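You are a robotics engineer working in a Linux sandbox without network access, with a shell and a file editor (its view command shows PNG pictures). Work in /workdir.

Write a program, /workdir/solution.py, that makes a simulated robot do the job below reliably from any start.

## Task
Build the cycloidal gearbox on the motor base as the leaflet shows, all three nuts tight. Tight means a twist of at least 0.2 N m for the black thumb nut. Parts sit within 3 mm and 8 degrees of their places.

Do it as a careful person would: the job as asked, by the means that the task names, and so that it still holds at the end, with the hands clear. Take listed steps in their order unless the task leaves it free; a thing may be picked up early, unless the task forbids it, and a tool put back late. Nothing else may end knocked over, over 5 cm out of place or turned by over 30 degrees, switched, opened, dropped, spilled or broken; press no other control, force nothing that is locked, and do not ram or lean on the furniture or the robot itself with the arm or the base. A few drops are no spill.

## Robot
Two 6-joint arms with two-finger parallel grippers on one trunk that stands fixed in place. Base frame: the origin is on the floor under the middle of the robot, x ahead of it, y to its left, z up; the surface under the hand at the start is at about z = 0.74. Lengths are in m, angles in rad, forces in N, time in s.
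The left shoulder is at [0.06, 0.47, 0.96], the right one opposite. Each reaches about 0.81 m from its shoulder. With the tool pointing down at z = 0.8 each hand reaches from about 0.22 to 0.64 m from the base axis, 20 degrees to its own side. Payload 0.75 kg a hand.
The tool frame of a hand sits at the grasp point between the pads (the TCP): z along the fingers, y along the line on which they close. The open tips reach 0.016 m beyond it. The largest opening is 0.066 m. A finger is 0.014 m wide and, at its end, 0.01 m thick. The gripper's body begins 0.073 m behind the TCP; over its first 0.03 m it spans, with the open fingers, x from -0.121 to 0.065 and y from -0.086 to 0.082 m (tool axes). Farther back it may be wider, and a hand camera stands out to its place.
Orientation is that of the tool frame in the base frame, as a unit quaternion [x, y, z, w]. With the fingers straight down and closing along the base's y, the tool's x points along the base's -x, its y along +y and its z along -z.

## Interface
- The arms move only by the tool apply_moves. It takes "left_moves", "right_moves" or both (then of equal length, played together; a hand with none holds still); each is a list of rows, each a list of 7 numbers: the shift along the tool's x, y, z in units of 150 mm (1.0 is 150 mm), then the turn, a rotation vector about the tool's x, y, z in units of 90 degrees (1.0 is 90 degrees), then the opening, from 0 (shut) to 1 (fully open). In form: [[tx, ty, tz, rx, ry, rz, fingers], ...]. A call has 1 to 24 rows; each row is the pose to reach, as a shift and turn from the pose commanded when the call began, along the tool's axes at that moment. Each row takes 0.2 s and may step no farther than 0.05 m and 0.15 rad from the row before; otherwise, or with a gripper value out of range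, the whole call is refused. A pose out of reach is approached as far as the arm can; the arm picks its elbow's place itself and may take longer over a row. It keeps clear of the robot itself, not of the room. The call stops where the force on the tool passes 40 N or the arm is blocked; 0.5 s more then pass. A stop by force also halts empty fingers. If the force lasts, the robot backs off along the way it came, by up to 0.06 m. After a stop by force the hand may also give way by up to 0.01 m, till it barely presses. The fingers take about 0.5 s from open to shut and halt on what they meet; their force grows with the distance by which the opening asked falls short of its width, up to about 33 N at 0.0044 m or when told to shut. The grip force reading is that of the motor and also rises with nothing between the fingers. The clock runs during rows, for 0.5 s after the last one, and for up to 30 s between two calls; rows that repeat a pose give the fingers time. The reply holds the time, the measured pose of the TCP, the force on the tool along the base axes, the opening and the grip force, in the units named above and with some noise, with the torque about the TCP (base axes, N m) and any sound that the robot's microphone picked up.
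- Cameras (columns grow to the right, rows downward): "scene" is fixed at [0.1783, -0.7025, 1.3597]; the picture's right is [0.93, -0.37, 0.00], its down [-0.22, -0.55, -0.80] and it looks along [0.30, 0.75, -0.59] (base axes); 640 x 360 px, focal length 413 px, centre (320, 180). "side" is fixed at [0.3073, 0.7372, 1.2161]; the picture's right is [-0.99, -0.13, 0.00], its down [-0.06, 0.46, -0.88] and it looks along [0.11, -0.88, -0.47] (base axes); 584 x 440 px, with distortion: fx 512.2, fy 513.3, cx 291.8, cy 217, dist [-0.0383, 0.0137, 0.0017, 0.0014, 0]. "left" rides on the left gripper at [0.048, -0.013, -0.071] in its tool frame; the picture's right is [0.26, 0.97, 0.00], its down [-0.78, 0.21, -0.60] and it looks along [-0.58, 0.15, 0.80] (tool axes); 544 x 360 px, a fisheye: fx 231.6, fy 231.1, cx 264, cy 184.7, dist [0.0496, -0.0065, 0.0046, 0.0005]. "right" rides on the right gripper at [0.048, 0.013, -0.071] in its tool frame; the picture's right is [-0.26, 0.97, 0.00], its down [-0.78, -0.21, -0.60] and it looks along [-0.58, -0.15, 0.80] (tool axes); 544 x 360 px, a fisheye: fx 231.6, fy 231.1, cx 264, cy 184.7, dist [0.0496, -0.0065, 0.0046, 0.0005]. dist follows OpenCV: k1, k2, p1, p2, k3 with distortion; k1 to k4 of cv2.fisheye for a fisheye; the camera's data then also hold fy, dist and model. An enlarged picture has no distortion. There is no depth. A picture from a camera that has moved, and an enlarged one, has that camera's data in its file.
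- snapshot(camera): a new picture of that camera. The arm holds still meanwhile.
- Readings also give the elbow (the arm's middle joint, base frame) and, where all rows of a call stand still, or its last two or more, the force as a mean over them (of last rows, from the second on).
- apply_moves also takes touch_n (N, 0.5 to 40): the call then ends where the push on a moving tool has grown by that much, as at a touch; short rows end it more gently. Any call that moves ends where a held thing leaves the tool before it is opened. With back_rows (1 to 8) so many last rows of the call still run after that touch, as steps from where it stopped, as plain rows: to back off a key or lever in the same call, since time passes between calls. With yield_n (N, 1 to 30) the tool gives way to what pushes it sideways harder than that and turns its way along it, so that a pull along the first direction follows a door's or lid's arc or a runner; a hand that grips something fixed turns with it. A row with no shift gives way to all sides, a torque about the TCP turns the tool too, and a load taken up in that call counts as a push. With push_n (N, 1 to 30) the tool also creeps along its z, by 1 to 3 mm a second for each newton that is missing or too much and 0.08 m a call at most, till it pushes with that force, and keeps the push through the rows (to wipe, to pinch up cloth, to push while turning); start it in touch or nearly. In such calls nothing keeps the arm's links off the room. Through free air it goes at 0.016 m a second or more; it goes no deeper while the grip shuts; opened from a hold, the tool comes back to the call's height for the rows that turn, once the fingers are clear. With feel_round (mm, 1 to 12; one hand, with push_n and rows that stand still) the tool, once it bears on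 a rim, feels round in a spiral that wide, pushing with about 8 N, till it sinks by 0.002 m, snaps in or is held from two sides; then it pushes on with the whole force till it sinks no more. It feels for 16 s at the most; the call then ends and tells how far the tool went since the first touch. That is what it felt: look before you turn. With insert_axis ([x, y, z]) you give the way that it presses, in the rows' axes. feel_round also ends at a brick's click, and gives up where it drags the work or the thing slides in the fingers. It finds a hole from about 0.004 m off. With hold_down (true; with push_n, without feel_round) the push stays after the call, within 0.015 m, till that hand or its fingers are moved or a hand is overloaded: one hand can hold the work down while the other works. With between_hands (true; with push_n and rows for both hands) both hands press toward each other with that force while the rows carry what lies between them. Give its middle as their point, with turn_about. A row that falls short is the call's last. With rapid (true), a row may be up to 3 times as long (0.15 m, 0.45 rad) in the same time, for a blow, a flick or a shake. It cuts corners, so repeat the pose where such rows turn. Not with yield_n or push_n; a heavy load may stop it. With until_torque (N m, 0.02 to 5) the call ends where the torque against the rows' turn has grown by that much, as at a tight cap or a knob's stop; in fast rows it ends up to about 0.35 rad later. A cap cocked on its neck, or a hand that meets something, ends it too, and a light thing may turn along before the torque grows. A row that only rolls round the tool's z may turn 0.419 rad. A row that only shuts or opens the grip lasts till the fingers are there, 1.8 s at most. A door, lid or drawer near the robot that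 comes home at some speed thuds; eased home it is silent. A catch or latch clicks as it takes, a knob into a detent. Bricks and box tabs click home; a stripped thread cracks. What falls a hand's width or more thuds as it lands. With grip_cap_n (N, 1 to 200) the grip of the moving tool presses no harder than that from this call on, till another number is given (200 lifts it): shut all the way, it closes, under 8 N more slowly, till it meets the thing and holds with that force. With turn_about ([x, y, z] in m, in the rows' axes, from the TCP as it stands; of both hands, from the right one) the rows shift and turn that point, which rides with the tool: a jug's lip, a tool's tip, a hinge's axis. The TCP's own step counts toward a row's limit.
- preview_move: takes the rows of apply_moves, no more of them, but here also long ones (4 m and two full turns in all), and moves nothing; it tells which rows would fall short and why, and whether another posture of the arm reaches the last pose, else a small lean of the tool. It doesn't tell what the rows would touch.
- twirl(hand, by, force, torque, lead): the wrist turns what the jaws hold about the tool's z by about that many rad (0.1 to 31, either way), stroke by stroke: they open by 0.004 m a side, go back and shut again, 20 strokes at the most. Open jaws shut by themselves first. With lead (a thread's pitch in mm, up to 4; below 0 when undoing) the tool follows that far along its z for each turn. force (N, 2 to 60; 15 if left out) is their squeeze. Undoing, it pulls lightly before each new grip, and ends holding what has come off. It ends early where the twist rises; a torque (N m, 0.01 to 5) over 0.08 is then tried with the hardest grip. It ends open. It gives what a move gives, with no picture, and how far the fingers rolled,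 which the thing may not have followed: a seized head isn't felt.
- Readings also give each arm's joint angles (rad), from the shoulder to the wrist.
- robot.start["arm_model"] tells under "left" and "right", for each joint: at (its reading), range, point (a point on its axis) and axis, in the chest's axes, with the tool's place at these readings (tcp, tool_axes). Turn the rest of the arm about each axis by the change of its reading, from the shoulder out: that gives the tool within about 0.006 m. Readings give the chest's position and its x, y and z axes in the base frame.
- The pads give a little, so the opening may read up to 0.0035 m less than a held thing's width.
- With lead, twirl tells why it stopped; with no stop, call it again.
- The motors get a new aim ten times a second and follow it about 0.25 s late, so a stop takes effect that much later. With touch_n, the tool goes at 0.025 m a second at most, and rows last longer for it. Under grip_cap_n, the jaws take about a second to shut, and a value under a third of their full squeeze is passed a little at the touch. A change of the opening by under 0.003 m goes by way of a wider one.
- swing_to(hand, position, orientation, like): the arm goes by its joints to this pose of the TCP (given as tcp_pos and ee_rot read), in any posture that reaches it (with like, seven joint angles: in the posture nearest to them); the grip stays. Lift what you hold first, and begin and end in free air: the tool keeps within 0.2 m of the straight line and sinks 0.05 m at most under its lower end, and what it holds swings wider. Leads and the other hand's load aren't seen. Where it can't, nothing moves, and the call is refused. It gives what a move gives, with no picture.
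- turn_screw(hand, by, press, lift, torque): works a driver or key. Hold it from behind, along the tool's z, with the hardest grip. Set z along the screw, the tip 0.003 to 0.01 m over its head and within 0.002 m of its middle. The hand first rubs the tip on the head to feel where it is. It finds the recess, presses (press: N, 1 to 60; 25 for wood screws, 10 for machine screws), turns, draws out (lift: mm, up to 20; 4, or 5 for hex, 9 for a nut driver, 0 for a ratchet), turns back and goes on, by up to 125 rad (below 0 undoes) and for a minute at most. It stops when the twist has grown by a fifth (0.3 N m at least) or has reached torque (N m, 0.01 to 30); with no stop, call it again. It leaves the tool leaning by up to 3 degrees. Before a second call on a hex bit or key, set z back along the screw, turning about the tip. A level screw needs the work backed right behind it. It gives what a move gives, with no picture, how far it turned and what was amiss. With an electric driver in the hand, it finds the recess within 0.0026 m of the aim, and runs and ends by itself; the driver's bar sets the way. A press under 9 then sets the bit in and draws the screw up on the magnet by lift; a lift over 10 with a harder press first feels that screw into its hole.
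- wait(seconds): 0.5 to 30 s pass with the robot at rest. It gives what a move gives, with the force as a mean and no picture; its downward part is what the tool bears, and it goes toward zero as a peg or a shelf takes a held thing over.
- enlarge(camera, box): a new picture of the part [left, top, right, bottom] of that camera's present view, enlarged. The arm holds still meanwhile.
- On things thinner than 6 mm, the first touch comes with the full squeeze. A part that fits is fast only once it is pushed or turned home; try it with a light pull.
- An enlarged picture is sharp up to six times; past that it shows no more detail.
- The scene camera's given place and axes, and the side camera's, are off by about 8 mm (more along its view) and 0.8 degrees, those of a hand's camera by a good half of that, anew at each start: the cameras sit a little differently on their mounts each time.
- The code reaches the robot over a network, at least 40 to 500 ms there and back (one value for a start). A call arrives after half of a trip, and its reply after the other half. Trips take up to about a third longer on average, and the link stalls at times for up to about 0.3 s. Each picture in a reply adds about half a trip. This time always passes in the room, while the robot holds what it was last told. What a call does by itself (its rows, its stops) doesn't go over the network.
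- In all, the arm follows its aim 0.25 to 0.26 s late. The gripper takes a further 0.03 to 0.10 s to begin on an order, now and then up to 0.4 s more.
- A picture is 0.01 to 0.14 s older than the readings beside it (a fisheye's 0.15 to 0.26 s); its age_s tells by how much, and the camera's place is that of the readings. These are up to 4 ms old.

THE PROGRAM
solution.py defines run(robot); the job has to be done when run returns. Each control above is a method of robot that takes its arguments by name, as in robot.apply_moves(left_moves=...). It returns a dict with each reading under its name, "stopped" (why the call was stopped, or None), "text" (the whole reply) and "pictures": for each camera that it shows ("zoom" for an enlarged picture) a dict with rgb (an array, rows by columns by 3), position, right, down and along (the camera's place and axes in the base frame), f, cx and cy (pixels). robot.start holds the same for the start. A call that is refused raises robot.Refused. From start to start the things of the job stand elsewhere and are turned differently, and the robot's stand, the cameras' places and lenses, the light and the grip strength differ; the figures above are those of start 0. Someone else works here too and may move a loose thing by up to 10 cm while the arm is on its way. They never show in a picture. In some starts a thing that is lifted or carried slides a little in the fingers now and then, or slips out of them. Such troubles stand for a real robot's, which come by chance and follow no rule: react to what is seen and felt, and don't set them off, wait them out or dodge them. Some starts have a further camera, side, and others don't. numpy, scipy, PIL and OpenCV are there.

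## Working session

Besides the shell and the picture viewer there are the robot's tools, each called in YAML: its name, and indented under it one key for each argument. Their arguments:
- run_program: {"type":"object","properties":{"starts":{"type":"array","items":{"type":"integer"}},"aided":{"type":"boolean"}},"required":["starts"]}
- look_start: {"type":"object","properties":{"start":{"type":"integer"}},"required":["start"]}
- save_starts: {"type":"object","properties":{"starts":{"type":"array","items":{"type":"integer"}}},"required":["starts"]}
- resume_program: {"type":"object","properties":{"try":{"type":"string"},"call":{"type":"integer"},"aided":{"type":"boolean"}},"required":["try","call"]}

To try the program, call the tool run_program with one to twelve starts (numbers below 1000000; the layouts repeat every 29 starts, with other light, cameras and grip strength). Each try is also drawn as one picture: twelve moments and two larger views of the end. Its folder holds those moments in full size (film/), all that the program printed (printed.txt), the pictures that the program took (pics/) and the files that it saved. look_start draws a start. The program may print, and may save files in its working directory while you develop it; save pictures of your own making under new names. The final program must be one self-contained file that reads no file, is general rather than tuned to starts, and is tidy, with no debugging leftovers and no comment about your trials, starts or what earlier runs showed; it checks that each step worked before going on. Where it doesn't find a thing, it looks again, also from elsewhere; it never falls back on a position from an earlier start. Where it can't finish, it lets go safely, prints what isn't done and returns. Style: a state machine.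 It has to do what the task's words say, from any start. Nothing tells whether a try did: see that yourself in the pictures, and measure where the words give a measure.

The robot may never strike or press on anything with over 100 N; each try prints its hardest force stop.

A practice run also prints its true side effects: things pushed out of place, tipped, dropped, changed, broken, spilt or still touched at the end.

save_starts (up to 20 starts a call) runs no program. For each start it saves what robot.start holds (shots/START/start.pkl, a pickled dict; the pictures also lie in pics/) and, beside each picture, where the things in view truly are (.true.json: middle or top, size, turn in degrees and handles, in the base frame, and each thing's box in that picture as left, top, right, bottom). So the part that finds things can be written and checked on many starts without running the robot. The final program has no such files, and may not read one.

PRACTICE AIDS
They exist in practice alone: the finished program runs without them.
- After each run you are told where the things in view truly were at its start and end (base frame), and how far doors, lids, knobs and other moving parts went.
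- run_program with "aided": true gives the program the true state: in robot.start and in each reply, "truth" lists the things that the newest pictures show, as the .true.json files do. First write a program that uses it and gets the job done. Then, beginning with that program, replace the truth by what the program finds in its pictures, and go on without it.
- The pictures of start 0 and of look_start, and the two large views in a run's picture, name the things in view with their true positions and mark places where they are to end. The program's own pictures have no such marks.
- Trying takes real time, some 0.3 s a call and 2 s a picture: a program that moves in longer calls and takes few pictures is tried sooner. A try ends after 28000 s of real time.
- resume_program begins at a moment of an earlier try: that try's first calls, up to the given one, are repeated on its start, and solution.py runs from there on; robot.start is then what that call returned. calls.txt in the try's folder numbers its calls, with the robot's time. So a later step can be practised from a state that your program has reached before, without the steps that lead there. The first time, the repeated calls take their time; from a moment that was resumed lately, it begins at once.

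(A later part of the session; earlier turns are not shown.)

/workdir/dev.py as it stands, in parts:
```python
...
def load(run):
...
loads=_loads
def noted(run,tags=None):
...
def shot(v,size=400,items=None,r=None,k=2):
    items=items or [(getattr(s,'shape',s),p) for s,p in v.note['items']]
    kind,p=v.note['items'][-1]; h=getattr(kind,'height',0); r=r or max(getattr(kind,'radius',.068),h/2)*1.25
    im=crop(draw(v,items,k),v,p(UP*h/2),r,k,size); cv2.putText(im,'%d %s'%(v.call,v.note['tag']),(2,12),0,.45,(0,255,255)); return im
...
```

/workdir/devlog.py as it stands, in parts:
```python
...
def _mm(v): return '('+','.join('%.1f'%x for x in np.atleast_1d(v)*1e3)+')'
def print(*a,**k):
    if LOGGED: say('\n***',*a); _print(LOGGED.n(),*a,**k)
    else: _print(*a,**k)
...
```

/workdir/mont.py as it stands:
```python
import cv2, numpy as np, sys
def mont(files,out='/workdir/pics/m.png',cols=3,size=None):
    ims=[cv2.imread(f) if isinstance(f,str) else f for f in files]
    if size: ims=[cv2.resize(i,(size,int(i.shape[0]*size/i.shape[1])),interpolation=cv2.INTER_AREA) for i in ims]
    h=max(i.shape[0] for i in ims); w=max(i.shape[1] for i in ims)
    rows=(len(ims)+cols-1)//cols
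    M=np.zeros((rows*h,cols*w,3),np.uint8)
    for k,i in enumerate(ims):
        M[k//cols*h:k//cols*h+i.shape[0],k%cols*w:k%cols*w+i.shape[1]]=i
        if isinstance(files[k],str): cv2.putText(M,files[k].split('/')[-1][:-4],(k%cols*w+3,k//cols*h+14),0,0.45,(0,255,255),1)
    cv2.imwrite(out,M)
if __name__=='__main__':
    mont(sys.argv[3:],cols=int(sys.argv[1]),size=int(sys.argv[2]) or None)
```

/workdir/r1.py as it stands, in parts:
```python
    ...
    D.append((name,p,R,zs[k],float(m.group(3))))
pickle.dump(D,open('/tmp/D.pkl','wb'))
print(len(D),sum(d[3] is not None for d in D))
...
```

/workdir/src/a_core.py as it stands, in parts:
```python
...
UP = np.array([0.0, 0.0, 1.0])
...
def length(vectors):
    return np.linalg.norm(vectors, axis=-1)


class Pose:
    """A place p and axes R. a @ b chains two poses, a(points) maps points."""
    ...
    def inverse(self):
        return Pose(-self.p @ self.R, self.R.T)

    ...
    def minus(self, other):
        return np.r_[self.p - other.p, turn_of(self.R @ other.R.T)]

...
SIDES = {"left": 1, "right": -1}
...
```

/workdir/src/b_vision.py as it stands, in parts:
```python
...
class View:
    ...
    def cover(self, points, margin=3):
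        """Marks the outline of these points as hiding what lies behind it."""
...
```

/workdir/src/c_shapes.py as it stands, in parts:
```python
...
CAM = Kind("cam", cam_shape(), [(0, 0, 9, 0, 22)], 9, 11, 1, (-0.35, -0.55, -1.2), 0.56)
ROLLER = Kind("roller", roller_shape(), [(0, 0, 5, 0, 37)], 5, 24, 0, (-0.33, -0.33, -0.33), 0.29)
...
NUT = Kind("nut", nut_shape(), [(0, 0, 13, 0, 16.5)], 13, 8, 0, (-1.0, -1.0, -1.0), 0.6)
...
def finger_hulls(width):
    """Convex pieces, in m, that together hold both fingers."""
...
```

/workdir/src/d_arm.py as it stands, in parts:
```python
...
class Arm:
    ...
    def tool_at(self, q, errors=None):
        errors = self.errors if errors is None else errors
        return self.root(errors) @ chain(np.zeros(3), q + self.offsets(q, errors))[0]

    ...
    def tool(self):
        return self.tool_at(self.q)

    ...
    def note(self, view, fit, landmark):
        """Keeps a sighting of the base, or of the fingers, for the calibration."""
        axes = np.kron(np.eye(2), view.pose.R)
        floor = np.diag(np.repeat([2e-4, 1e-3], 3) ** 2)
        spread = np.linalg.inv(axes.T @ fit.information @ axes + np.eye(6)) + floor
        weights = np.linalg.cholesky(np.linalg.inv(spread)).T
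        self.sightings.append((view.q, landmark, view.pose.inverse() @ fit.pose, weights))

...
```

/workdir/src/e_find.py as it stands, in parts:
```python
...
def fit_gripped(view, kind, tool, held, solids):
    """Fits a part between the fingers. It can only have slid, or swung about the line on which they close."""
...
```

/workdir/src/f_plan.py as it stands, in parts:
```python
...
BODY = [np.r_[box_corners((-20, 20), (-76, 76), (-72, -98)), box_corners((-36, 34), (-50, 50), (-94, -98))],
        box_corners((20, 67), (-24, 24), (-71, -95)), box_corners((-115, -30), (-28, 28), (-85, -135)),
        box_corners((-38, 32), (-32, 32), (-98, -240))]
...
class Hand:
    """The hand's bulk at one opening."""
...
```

```bash
cd /workdir; cat > r2.py <<'E'
from dev import *
D=pickle.load(open('/tmp/D.pkl','rb'))
H_=[d for d in D if d[3] is not None and d[3]<0.955 and d[4]<0.016]; print(len(H_))
hit=[Pose(p+UP*(z+s-0.003),R) for n,p,R,z,s in H_]; free=[Pose(p+UP*0.75,R) for n,p,R,z,s in D if z is None]
def box(P,X,Z):
    d=np.stack([P[...,0]-X,P[...,2]-Z],-1); return length(np.maximum(d,0))+np.minimum(d.max(-1),0)
from scipy.optimize import least_squares
def dist(C,T,X,Z):
    P=np.einsum('nij,kj->nki',np.array([t.R for t in T]),C)+np.array([t.p for t in T])[:,None]
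    return box(P,X,Z).min(1)
def edges(pieces):
    out=[]
    for p in pieces:
        h=ConvexHull(p)
        for s in h.simplices:
            for a,b in ((0,1),(1,2),(0,2)): out.append(np.linspace(p[s[a]],p[s[b]],6))
    return np.unique(np.concatenate(out).round(4),axis=0)
for w in (0.026,0.066):
  for nm,C in (('corners',Hand(w).corners),('edges',edges([*finger_hulls(w),*BODY]))):
    r=least_squares(lambda x:dist(C,hit,x[0],x[1])-x[2],[0.17,0.81,0.02],loss='soft_l1',f_scale=0.002)
    e=dist(C,hit,*r.x[:2]); g=dist(C,free,*r.x[:2])
    print(w,nm,r.x,np.percentile(e,[0,5,25,50,75,95,100]).round(3),'lost',(g<np.percentile(e,98)).sum(),len(g),np.sort(g)[:4])
for k in np.argsort(-e)[:10]:
    T=hit[k]; print(H_[k][0],e[k].round(3),T.p.round(3),'wrist',T([0,0,-0.2]).round(3),'cam',T([0.06,0,-0.08]).round(3),'hous',T([-0.11,0,-0.1]).round(3))
E
python3 r2.py
```

```text
284
0.026 corners [ 0.2016  0.8413 -0.0081] [-0.035 -0.021 -0.012 -0.008 -0.006  0.002  0.033] lost 99 305 [-0.023  -0.0229 -0.0229 -0.0226]
0.026 edges [ 0.2181  0.8613 -0.0284] [-0.051 -0.039 -0.032 -0.028 -0.027 -0.02   0.013] lost 82 305 [-0.0429 -0.0412 -0.0398 -0.0393]
0.066 corners [ 0.1914  0.8429 -0.0095] [-0.025 -0.017 -0.011 -0.009 -0.008 -0.001  0.032] lost 60 305 [-0.0189 -0.0177 -0.0158 -0.0138]
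0.066 edges [ 0.183   0.8379 -0.0048] [-0.017 -0.012 -0.006 -0.005 -0.004 -0.001  0.037] lost 41 305 [-0.0115 -0.0109 -0.0108 -0.0088]
left 0.037 [0.204 0.413 0.892] wrist [0.207 0.365 1.086] cam [0.208 0.336 0.955] hous [0.2   0.496 1.015]
left 0.03 [0.172 0.363 0.885] wrist [0.211 0.371 1.081] cam [0.245 0.379 0.952] hous [0.086 0.344 1.005]
left 0.007 [0.306 0.079 0.761] wrist [0.173 0.122 0.903] cam [0.212 0.109 0.776] hous [0.314 0.076 0.909]
left 0.006 [ 0.298 -0.058  0.754] wrist [0.214 0.041 0.906] cam [0.235 0.017 0.776] hous [ 0.31  -0.072  0.901]
right 0.004 [ 0.271 -0.369  0.766] wrist [ 0.257 -0.255  0.93 ] cam [ 0.259 -0.275  0.797] hous [ 0.274 -0.402  0.911]
right 0.003 [0.221 0.06  0.848] wrist [0.22  0.062 1.048] cam [0.231 0.002 0.929] hous [0.201 0.169 0.947]
left 0.003 [0.292 0.13  0.764] wrist [0.227 0.003 0.904] cam [0.246 0.042 0.777] hous [0.294 0.135 0.913]
left 0.003 [0.25  0.416 0.79 ] wrist [0.252 0.425 0.99 ] cam [0.232 0.363 0.873] hous [0.285 0.525 0.885]
left 0.002 [0.222 0.048 0.841] wrist [0.275 0.183 0.979] cam [0.259 0.14  0.853] hous [0.221 0.045 0.99 ]
right 0.002 [ 0.211 -0.162  0.849] wrist [ 0.216 -0.167  1.049] cam [ 0.256 -0.206  0.927] hous [ 0.136 -0.087  0.952]
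```

```bash
cd /workdir; cp -r src old/src_ctx7; cat > r3.py <<'E'
from dev import *
import copy
def cases(run):
    log,notes=load(run); V=noted(run,['hand']); cks=sorted(int(f.split('_')[-1][:-4]) for f in glob.glob(run+'/ck_*.pkl')); out=[]; last=None
    for v in V:
        j=loads(run+'/ck_%d.pkl'%max(c for c in cks if c<=v.call)); a=[x for x in j.arms if x.name==log[v.call][1]['camera']][0]
        v.tool=a.tool_at(v.q); v.kind,p=v.note['items'][0]; v.held=v.tool.inverse()@p; v.solids=v.note['solids']; v.score=v.note['score']
        opened=last is None or any(l[0]=='apply_moves' and l[1].get(a.name+'_moves',[[0]*7])[-1][6]>0 for l in log[last.call:v.call]) or last.kind is not v.kind
        if opened: out.append([])
        out[-1].append(v); last=v
    return out
if __name__=='__main__':
  for s in sys.argv[1:]:
    for seq in cases('runs/'+s):
        k=seq[0].kind
        if k not in (ROLLER,CAM,NUT): continue
        print(s,k.name,seq[0].call,'tilt %.2f'%np.arctan2(seq[0].held.R[0,2],-seq[0].held.R[2,2]),end=' ')
        for mode in (0,1):
            held=seq[0].held; print('\n    ',end='')
            for v in seq:
                w=copy.copy(v)
                if mode: w.covered=np.zeros_like(v.covered)
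                f=fit_gripped(w,k,v.tool,held,v.solids); h=v.tool.inverse()@f.pose
                print('%.2f/%d'%(f.score,f.count),_mm(h.minus(held)[[0,1,2,4]]),end=' '); held=h
        print()
E
python3 r3.py 038_start4 038_start1 | cut -c1-230
```

```text
038_start4 cam 113 tilt -0.41 
    Traceback (most recent call last):
  File "/workdir/r3.py", line 24, in <module>
    print('%.2f/%d'%(f.score,f.count),_mm(h.minus(held)[[0,1,2,4]]),end=' '); held=h
                                      ^^^
NameError: name '_mm' is not defined
```

```bash
cd /workdir; sed -i 's/^import copy/import copy\nfrom dev import _mm/' r3.py; python3 r3.py 038_start4 | cut -c1-200
```

```text
038_start4 cam 113 tilt -0.41 
    0.90/92 (-0.0,0.0,0.0,0.5) 0.90/91 (0.2,-0.0,-0.3,-4.0) 
    0.83/298 (0.0,-0.0,-0.1,-3.1) 0.83/298 (0.1,-0.0,-0.2,-2.3) 
038_start4 cam 130 tilt -0.17 
    0.90/104 (-0.0,0.0,0.0,0.1) 0.90/93 (0.0,0.0,0.0,-1.0) 0.89/91 (-0.1,0.0,0.2,-0.4) 0.84/81 (0.1,0.0,0.1,7.9) 
    0.84/309 (0.1,-0.0,-0.3,-2.0) 0.74/308 (-0.1,0.1,0.3,1.4) 0.74/308 (-0.1,0.0,0.2,-0.4) 0.76/301 (0.1,-0.0,0.0,6.7) 
038_start4 roller 154 tilt -0.08 
    0.89/49 (-0.1,0.0,0.3,-5.6) 0.89/46 (0.3,0.0,-1.0,14.0) 0.87/44 (0.1,-0.2,-0.2,-14.6) 0.91/11 (-0.1,0.2,0.0,5.6) 
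    0.64/165 (0.0,-0.0,0.1,13.3) 0.66/163 (0.1,0.1,-0.4,-2.5) 0.61/163 (0.2,-0.2,-0.1,5.2) 0.60/134 (4.0,1.7,-3.7,49.9) 
038_start4 roller 174 tilt -0.11 
    0.90/50 (0.0,-0.0,-0.0,2.5) 0.88/49 (-0.1,-0.0,0.3,5.7) 0.64/47 (0.1,-0.1,0.1,6.5) 0.84/12 (0.8,-0.2,-0.1,-1.4) 
    0.64/163 (0.1,-0.1,-0.5,-15.5) 0.67/164 (-0.1,0.0,0.4,8.0) 0.59/163 (-0.1,-0.0,0.9,16.7) 0.48/130 (1.1,1.0,-2.5,0.2) 
038_start4 roller 195 tilt -0.02 
    0.91/43 (0.0,-0.0,-0.1,2.6) 0.88/42 (0.2,-0.1,-0.3,7.2) 0.78/42 (-0.8,-0.1,2.0,-25.3) 0.84/11 (0.8,0.1,-0.0,5.8) 
    0.59/168 (-0.3,-0.0,0.6,-11.7) 0.65/168 (0.4,-0.1,-1.1,4.3) 0.53/168 (-0.0,-0.0,0.6,9.2) 0.44/134 (1.6,0.6,-1.6,9.8) 
038_start4 roller 215 tilt -0.23 
    0.91/51 (-0.0,0.0,0.0,-4.6) 0.86/48 (0.1,0.0,-0.3,-2.4) 0.82/45 (-0.1,0.1,0.6,-5.4) 0.82/6 (0.2,-0.0,-0.0,1.0) 
    0.65/159 (0.2,-0.1,-0.6,8.2) 0.44/158 (1.5,1.1,-1.4,1.3) 0.61/155 (5.4,-0.4,-7.3,149.6) 0.53/128 (2.0,-0.3,0.4,-33.8) 
038_start4 roller 238 tilt -0.49 
    0.90/72 (-0.0,-0.0,0.1,1.7) 0.90/71 (-0.0,0.1,0.2,3.4) 0.87/69 (-0.0,-0.0,0.2,6.4) 0.84/29 (0.2,0.1,-0.5,-7.4) 
    0.83/154 (-0.1,-0.0,0.2,3.3) 0.81/154 (-0.1,0.0,0.4,6.9) 0.82/154 (0.1,0.0,-0.2,-1.8) 0.76/117 (0.4,0.2,-1.1,-13.4) 
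038_start4 roller 261 tilt 0.38 
    0.76/39 (-1.3,0.0,-0.7,-41.7) 0.90/62 (5.5,-0.5,1.1,93.1) 0.89/60 (-0.2,0.1,0.5,0.8) 0.86/57 (-0.2,0.4,-0.0,-7.7) 0.61/33 (-4.8,-0.1,-1.9,-50.7) 0.96/19 (-1.2,0.0,-0.5,4.4) 
    0.62/160 (-0.1,0.3,1.0,-56.3) 0.69/162 (3.4,-0.5,1.7,109.0) 0.67/162 (-0.2,0.1,0.5,1.7) 0.67/162 (0.1,0.1,-0.5,-4.0) 0.61/165 (4.4,0.4,0.9,136.3) 0.69/166 (0.9,-1.0,-0.3,21.8) 
038_start4 roller 332 tilt -0.74 
    0.90/62 (-0.1,0.0,0.3,-18.1) 0.90/62 (0.1,-0.0,-0.5,13.4) 
    0.65/151 (0.3,-0.1,-1.0,35.6) 0.68/150 (-0.1,0.1,0.4,12.8) 
038_start4 roller 389 tilt -0.14 
    0.88/52 (-0.1,0.0,0.2,-1.2) 0.89/48 (0.1,-0.0,-0.5,0.8) 0.79/46 (0.3,-0.2,-0.5,-9.3) 0.77/9 (-0.1,0.1,0.0,3.4) 
    0.65/161 (0.1,-0.1,-0.3,2.9) 0.62/161 (-0.1,0.1,0.0,-0.1) 0.58/161 (0.3,-0.2,-0.4,1.6) 0.65/137 (6.2,1.1,-6.0,112.0) 
038_start4 nut 589 tilt -0.01 
    0.85/139 (0.0,0.0,-0.0,0.1) 0.85/133 (-0.0,-0.0,-0.1,-0.8) 0.86/133 (0.0,0.0,-0.1,1.0) 0.82/135 (0.1,0.0,0.0,2.1) 
    0.86/182 (0.0,-0.0,-0.0,0.4) 0.83/181 (0.0,-0.0,-0.1,-0.2) 0.84/181 (0.0,0.0,-0.1,1.5) 0.81/182 (0.1,0.0,0.0,1.5) 
038_start4 nut 744 tilt -0.11 
    0.84/128 (0.0,0.0,-0.0,0.5) 0.84/127 (0.0,-0.0,0.0,1.1) 0.84/127 (-0.0,-0.1,-0.1,-3.2) 0.82/127 (0.1,-0.1,0.0,1.5) 
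    0.83/185 (0.1,-0.0,-0.2,3.1) 0.81/184 (0.1,-0.0,-0.2,1.8) 0.83/184 (-0.1,-0.1,0.1,-4.9) 0.82/185 (0.0,-0.1,0.1,2.3) 
038_start4 nut 861 tilt -0.51 
    0.85/158 (0.0,-0.0,-0.0,0.1) 0.85/158 (-0.1,0.0,0.4,0.7) 
    0.84/211 (-0.0,0.0,0.1,0.3) 0.84/211 (-0.1,0.0,0.3,0.4) 
038_start4 nut 880 tilt -0.32 
    0.85/139 (-0.0,-0.0,0.0,-0.8) 0.86/133 (-0.2,0.1,0.3,-2.4) 0.84/131 (0.0,0.0,0.0,1.8) 0.87/137 (0.7,-0.0,-0.5,52.8) 0.85/150 (0.4,-0.2,-0.6,6.7) 0.86/140 (-0.2,0.1,0.4,-3.8) 0.84/139 (0.0,-0.0,-0.
    0.85/188 (0.1,0.0,-0.1,2.5) 0.81/187 (-0.1,0.2,0.2,-0.8) 0.80/187 (-0.0,0.0,0.1,0.6) 0.84/198 (0.7,0.0,-0.4,52.5) 0.85/199 (0.3,-0.2,-0.6,4.9) 0.81/198 (-0.3,0.2,0.5,-2.7) 0.82/199 (0.1,0.0,-0.1,0
```

```bash
cd /workdir; cat > r4.py <<'E'
from r3 import *
S=cases('runs/038_start4'); ims=[]
for seq in S:
    if seq[0].call in (215,261):
        for v in seq[:4]:
            v.note['items']=[(v.kind,v.tool@seq[1].held)]; w=copy.copy(v); w.covered=v.covered*0
            w.rgb=v.rgb.copy(); cs,_=cv2.findContours(v.covered,cv2.RETR_LIST,cv2.CHAIN_APPROX_NONE); cv2.drawContours(w.rgb,cs,-1,(0,255,0),1)
            ims.append(shot(w,400,r=0.028))
mont(ims,'/tmp/a.png',4)
E
python3 r4.py
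```

```text
(no output)
```

View /tmp/a.png

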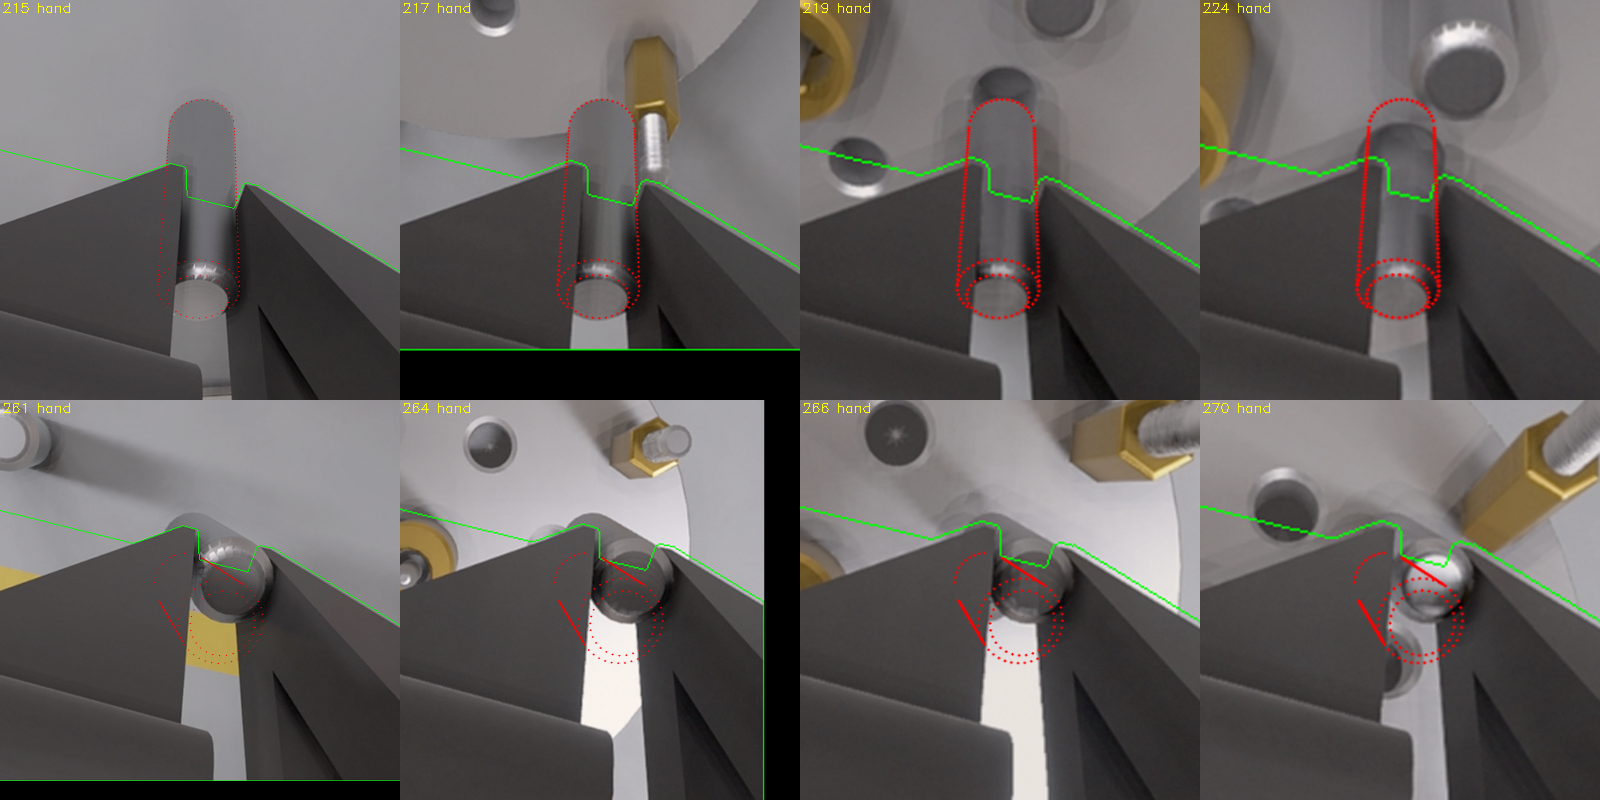

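```bash
cd /workdir; cat > r5.py <<'E'
from r3 import *
def near(v,name,margin=2,extra=0.0):
    w=copy.copy(v); w.covered=v.covered*0; side=SIDES[name]
    H=list(finger_hulls(v.width+extra)); H=H[2:] if side>0 else H[:2]
    for h in H: w.cover(v.tool(h),margin)
    return w
if __name__=='__main__':
  ims=[]
  for s in sys.argv[1:]:
    log,_=load('runs/'+s)
    for seq in cases('runs/'+s):
        k=seq[0].kind
        if k is not ROLLER: continue
        name=log[seq[0].call][1]['camera']
        print(s,k.name,seq[0].call,name,'tilt %.2f'%np.arctan2(seq[0].held.R[0,2],-seq[0].held.R[2,2]),end=' ')
        for mode in (0,1):
            held=seq[0].held; print('\n    ',end='')
            for i,v in enumerate(seq[:5]):
                w=near(v,name) if mode else v
                f=fit_gripped(w,k,v.tool,held,v.solids); h=v.tool.inverse()@f.pose
                print('%.2f/%d'%(f.score,f.count),_mm(h.minus(held)[[0,1,2,4]]),end=' '); held=h
                if mode and i==1 and len(ims)<12:
                    w.rgb=v.rgb.copy(); cs,_=cv2.findContours(w.covered,cv2.RETR_LIST,cv2.CHAIN_APPROX_NONE); cv2.drawContours(w.rgb,cs,-1,(0,255,0),1); w.note=dict(v.note,items=[(k,f.pose)]); ims.append(shot(w,400,r=0.028))
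        print()
  mont(ims,'/tmp/a.png',4)
E
python3 r5.py 038_start4 038_start1| cut -c1-200
```

```text
038_start4 roller 154 left tilt -0.08 
    Traceback (most recent call last):
  File "/workdir/r5.py", line 21, in <module>
    print('%.2f/%d'%(f.score,f.count),_mm(h.minus(held)[[0,1,2,4]]),end=' '); held=h
                                      ^^^
NameError: name '_mm' is not defined
```

View /tmp/a.png

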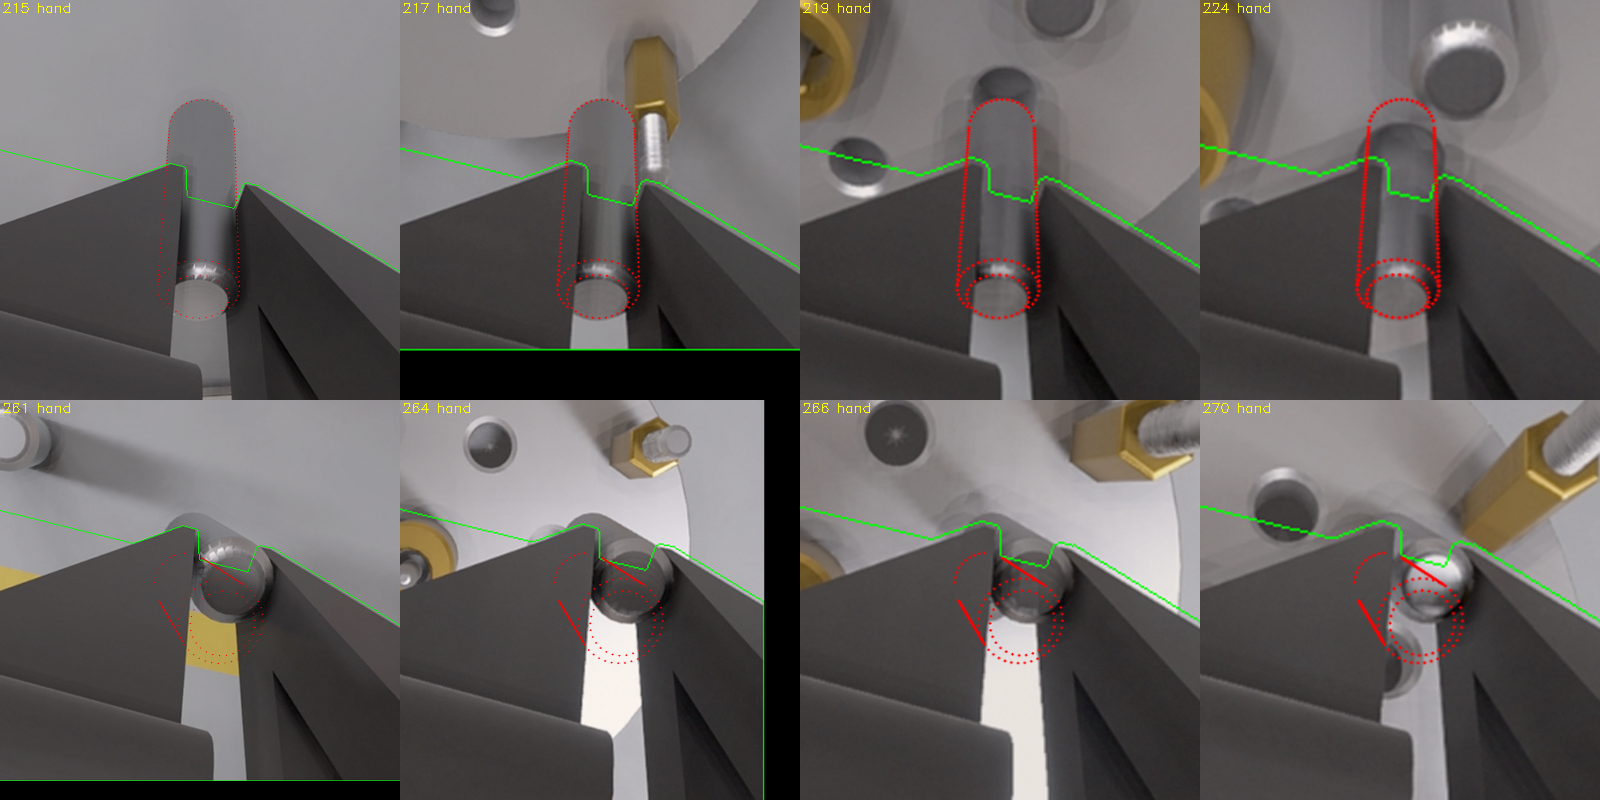

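```bash
cd /workdir; sed -i 's/^from r3 import \*/from r3 import *\nfrom dev import _mm/' r5.py; python3 r5.py 038_start4 038_start1| cut -c1-200
```

```text
038_start4 roller 154 left tilt -0.08 
    0.89/49 (-0.1,0.0,0.3,-5.6) 0.89/46 (0.3,0.0,-1.0,14.0) 0.87/44 (0.1,-0.2,-0.2,-14.6) 0.91/11 (-0.1,0.2,0.0,5.6) 
    0.89/51 (-0.1,0.0,0.2,-5.8) 0.89/48 (0.3,0.0,-1.0,16.3) 0.84/49 (0.1,-0.2,-0.2,-20.7) 0.82/15 (-0.2,0.2,0.0,0.6) 
038_start4 roller 174 left tilt -0.11 
    0.90/50 (0.0,-0.0,-0.0,2.5) 0.88/49 (-0.1,-0.0,0.3,5.7) 0.64/47 (0.1,-0.1,0.1,6.5) 0.84/12 (0.8,-0.2,-0.1,-1.4) 
    0.89/58 (0.1,-0.0,-0.1,7.5) 0.88/55 (-0.2,-0.0,0.4,-2.8) 0.65/55 (0.1,-0.1,0.1,-4.4) 0.74/23 (0.8,-0.2,-0.1,-4.2) 
038_start4 roller 195 left tilt -0.02 
    0.91/43 (0.0,-0.0,-0.1,2.6) 0.88/42 (0.2,-0.1,-0.3,7.2) 0.78/42 (-0.8,-0.1,2.0,-25.3) 0.84/11 (0.8,0.1,-0.0,5.8) 
    0.91/46 (0.0,-0.0,-0.1,2.0) 0.88/45 (0.2,-0.1,-0.3,8.3) 0.78/45 (-0.9,-0.1,2.2,-28.5) 0.80/15 (1.1,0.1,-0.0,27.9) 
038_start4 roller 215 left tilt -0.23 
    0.91/51 (-0.0,0.0,0.0,-4.6) 0.86/48 (0.1,0.0,-0.3,-2.4) 0.82/45 (-0.1,0.1,0.6,-5.4) 0.82/6 (0.2,-0.0,-0.0,1.0) 
    0.91/53 (-0.0,0.0,0.0,-3.7) 0.83/51 (0.1,0.0,-0.4,-7.8) 0.78/50 (-0.1,0.1,0.6,-15.8) 0.82/13 (0.0,-0.0,-0.0,-4.4) 
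038_start4 roller 238 right tilt -0.49 
    0.90/72 (-0.0,-0.0,0.1,1.7) 0.90/71 (-0.0,0.1,0.2,3.4) 0.87/69 (-0.0,-0.0,0.2,6.4) 0.84/29 (0.2,0.1,-0.5,-7.4) 
    0.88/100 (-0.0,-0.0,0.2,3.0) 0.88/100 (-0.0,0.0,0.2,3.0) 0.85/100 (0.0,0.0,0.2,6.4) 0.84/61 (0.1,0.1,-0.4,-8.0) 
038_start4 roller 261 left tilt 0.38 
    0.76/39 (-1.3,0.0,-0.7,-41.7) 0.90/62 (5.5,-0.5,1.1,93.1) 0.89/60 (-0.2,0.1,0.5,0.8) 0.86/57 (-0.2,0.4,-0.0,-7.7) 0.61/33 (-4.8,-0.1,-1.9,-50.7) 
    0.89/74 (3.4,-0.1,2.7,53.4) 0.90/74 (0.1,-0.1,-0.7,-0.1) 0.89/70 (0.1,0.0,-0.2,0.3) 0.83/69 (-0.1,0.3,-0.0,-5.3) 0.72/62 (5.9,0.3,-9.7,97.9) 
038_start4 roller 332 left tilt -0.74 
    0.90/62 (-0.1,0.0,0.3,-18.1) 0.90/62 (0.1,-0.0,-0.5,13.4) 
    0.90/67 (-0.1,0.0,0.3,-14.7) 0.90/67 (0.1,0.0,-0.5,16.2) 
038_start4 roller 389 left tilt -0.14 
    0.88/52 (-0.1,0.0,0.2,-1.2) 0.89/48 (0.1,-0.0,-0.5,0.8) 0.79/46 (0.3,-0.2,-0.5,-9.3) 0.77/9 (-0.1,0.1,0.0,3.4) 
    0.88/53 (-0.1,0.0,0.2,-2.7) 0.89/52 (0.1,-0.0,-0.5,1.3) 0.79/51 (0.4,-0.2,-0.6,-1.5) 0.74/15 (-0.1,0.1,0.0,-8.0) 
038_start1 roller 264 right tilt -0.00 
    0.87/64 (-0.0,-0.0,0.0,0.1) 0.88/60 (0.1,0.1,-0.1,3.0) 0.74/64 (3.0,0.3,0.2,85.0) 0.76/50 (-0.6,-0.2,-2.8,6.2) 0.85/65 (-1.4,-0.1,2.0,-66.1) 
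    0.87/107 (-0.1,-0.0,0.3,1.7) 0.85/106 (0.1,0.1,0.1,2.7) 0.74/104 (2.2,0.2,-0.8,56.2) 0.78/104 (-0.9,-0.0,0.5,-14.6) 0.87/109 (-0.4,-0.2,-0.0,-14.3) 
038_start1 roller 309 right tilt -0.01 
    0.90/53 (0.0,0.0,-0.1,-0.3) 0.85/51 (0.1,0.1,-0.2,1.3) 0.80/47 (0.1,0.2,-0.7,-6.2) 0.86/46 (1.2,-0.1,-0.5,32.2) 0.64/87 (-11.2,0.9,8.1,-472.7) 
    0.90/101 (0.0,0.0,-0.1,-1.0) 0.86/100 (-0.0,0.1,0.2,2.4) 0.82/98 (-0.0,0.1,-0.3,-3.5) 0.85/98 (1.1,-0.1,-0.5,32.1) 0.61/98 (-2.6,0.2,1.9,-60.1) 
038_start1 roller 342 right tilt -0.01 
    0.88/59 (0.0,0.0,-0.0,-0.3) 0.91/55 (0.1,-0.0,-0.1,2.2) 0.88/50 (0.0,-0.0,-0.1,0.7) 0.84/14 (-0.2,0.1,-0.1,-6.3) 
    0.87/103 (0.0,0.0,-0.2,-1.6) 0.89/102 (0.0,-0.0,0.3,4.6) 0.88/98 (-0.0,-0.0,0.0,0.6) 0.85/63 (-0.3,0.0,0.1,-5.4) 
038_start1 roller 364 right tilt -0.18 
    0.90/47 (-0.0,-0.0,0.1,1.0) 0.91/40 (0.1,0.1,-0.5,-4.1) 0.80/33 (-0.2,0.0,0.5,12.0) 0.81/35 (1.1,-0.1,-0.1,0.2) 0.78/46 (-4.1,0.2,-0.9,-61.5) 
    0.90/88 (-0.0,-0.0,0.1,-0.0) 0.89/87 (0.1,0.1,-0.2,-2.9) 0.83/86 (-0.1,0.1,0.1,0.4) 0.80/84 (-0.2,-0.4,-0.2,-4.7) 0.89/84 (-3.4,0.4,0.6,-104.8) 
038_start1 roller 444 right tilt -0.28 
    0.90/55 (-0.0,-0.0,0.0,-0.1) 0.91/49 (0.0,-0.0,0.1,2.4) 0.88/41 (-0.0,-0.0,0.1,2.2) 0.82/15 (2.8,0.1,-0.8,-18.8) 
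    0.90/95 (-0.0,0.0,0.0,-0.8) 0.89/93 (0.0,-0.0,0.1,2.8) 0.87/91 (-0.0,-0.0,0.2,-0.1) 0.80/57 (0.2,-0.0,-0.2,10.1) 
038_start1 roller 466 right tilt -0.57 
    0.91/76 (-0.0,-0.0,0.0,1.4) 0.89/70 (0.3,0.2,-0.2,-1.1) 0.71/75 (2.1,0.1,2.5,11.0) 0.78/34 (-0.5,0.0,-0.9,-1.7) 
    0.86/103 (-0.0,-0.0,0.1,1.7) 0.87/101 (0.3,0.1,-0.1,-1.8) 0.86/101 (-0.0,0.0,0.0,0.1) 0.85/66 (0.2,0.1,-0.0,5.9) 
038_start1 roller 520 left tilt 0.18 
    0.88/66 (-0.1,0.0,0.3,0.8) 0.89/64 (0.1,0.0,-0.1,-0.8) 
    0.81/99 (0.1,-0.1,-0.3,-1.3) 0.85/99 (0.0,0.0,-0.1,-0.1) 
038_start1 roller 539 right tilt -0.14 
    0.91/49 (0.0,0.0,-0.1,-1.5) 0.87/45 (-0.1,-0.0,0.2,-4.2) 0.85/41 (-0.4,-0.0,1.5,12.1) 0.88/8 (0.9,-0.2,-1.4,5.7) 
    0.90/90 (0.0,0.0,-0.1,-1.3) 0.87/89 (-0.1,-0.0,-0.0,-5.7) 0.83/88 (-0.0,0.1,0.3,6.3) 0.85/58 (0.7,-0.2,-0.6,10.3) 
```

View /tmp/a.png

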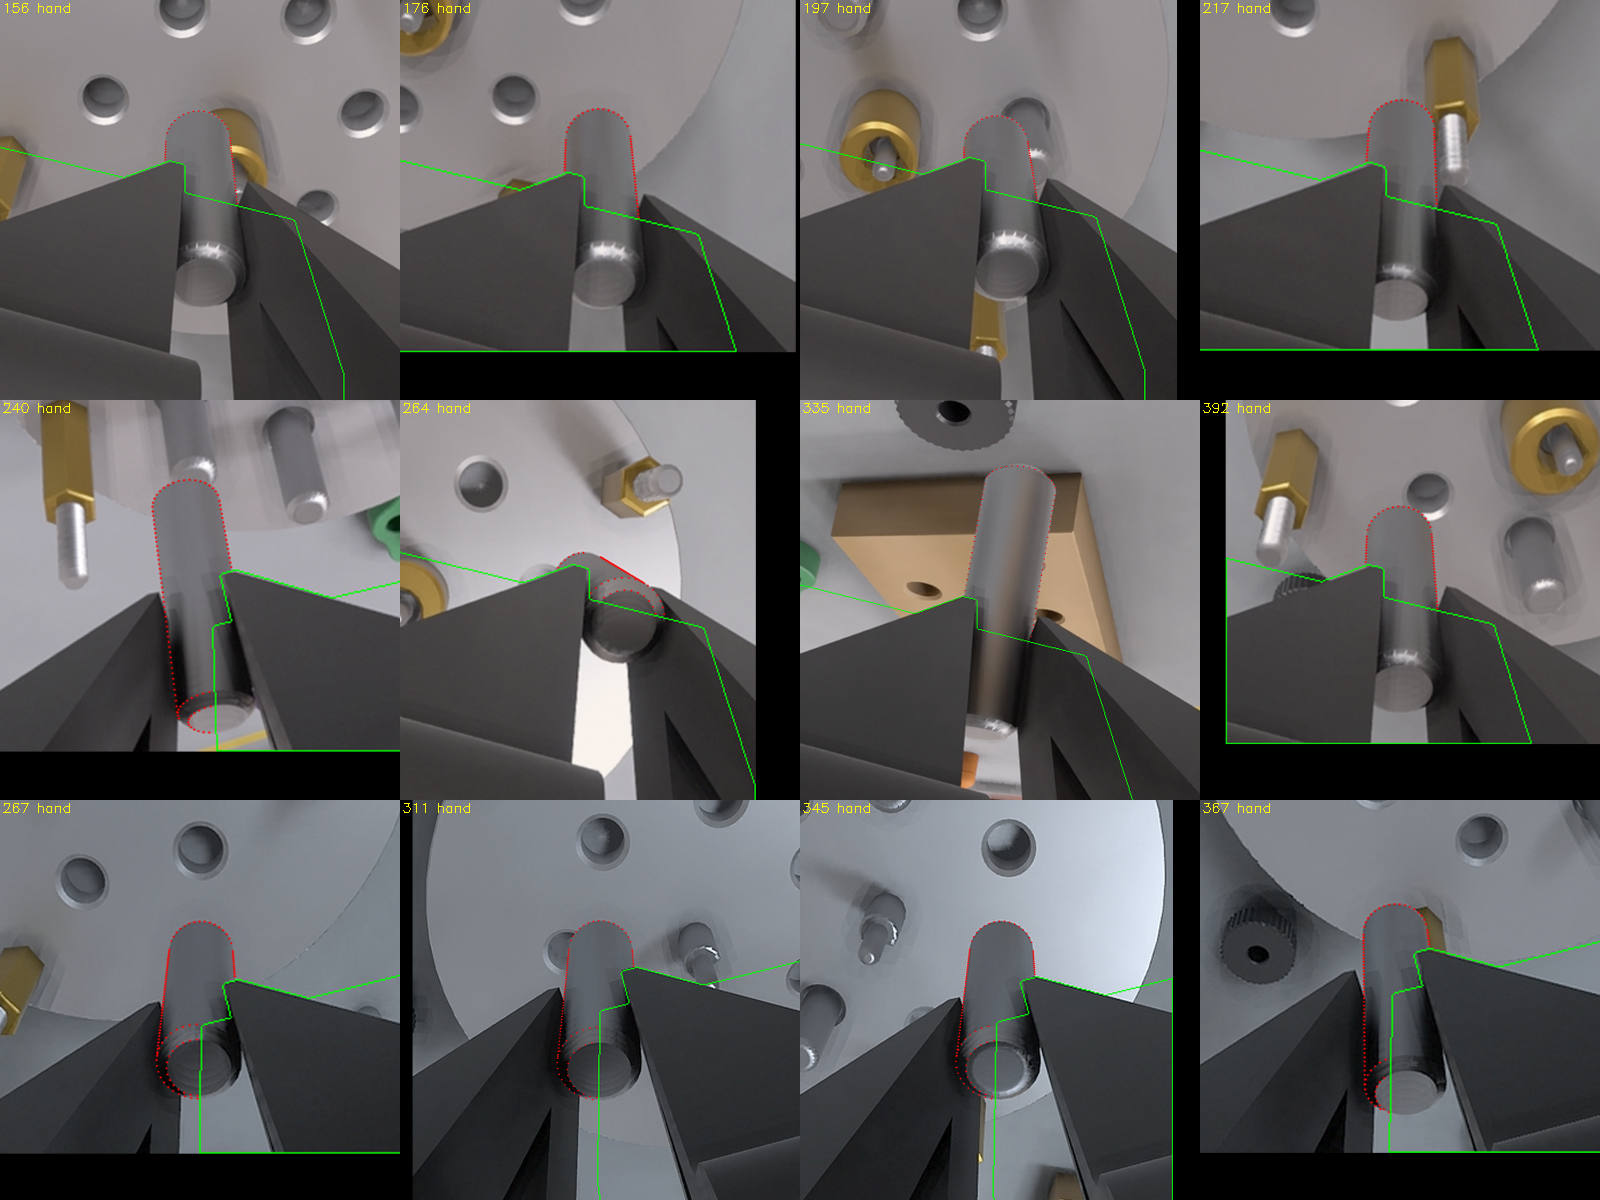

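```bash
cd /workdir; cat > r6.py <<'E'
from r3 import *
ims=[]
for run in ('runs/038_start4','runs/038_start1'):
    log,notes=load(run); V=noted(run,['hand','look','seated']); cks=sorted(int(f.split('_')[-1][:-4]) for f in glob.glob(run+'/ck_*.pkl'))
    want=[0.0085,0.0165,0.025,0.035]; nm='left' if '4' in run[-1] else 'right'
    for w in want:
        v=[v for v in V if log[v.call][1]['camera']==nm and abs(v.width-w)<0.002 and v.focal[0]<900]
        if not v: continue
        v=v[len(v)//2]
        j=loads(run+'/ck_%d.pkl'%max(c for c in cks if c<=v.call)); a=[x for x in j.arms if x.name==nm][0]; tool=a.tool_at(v.q)
        im=(255*(v.rgb[:,:,::-1]/255.)**0.55).astype(np.uint8).copy()
        for k,h in enumerate(finger_hulls(v.width)):
            v.covered=v.covered*0; v.cover(tool(h),1); cs,_=cv2.findContours(v.covered,cv2.RETR_LIST,cv2.CHAIN_APPROX_NONE); cv2.drawContours(im,cs,-1,(0,255,0) if k%2==0 else (0,0,255),1)
        ims.append(cv2.resize(im,(480,480)))
mont(ims,'/tmp/a.png',4)
E
python3 r6.py
```

```text
(no output)
```

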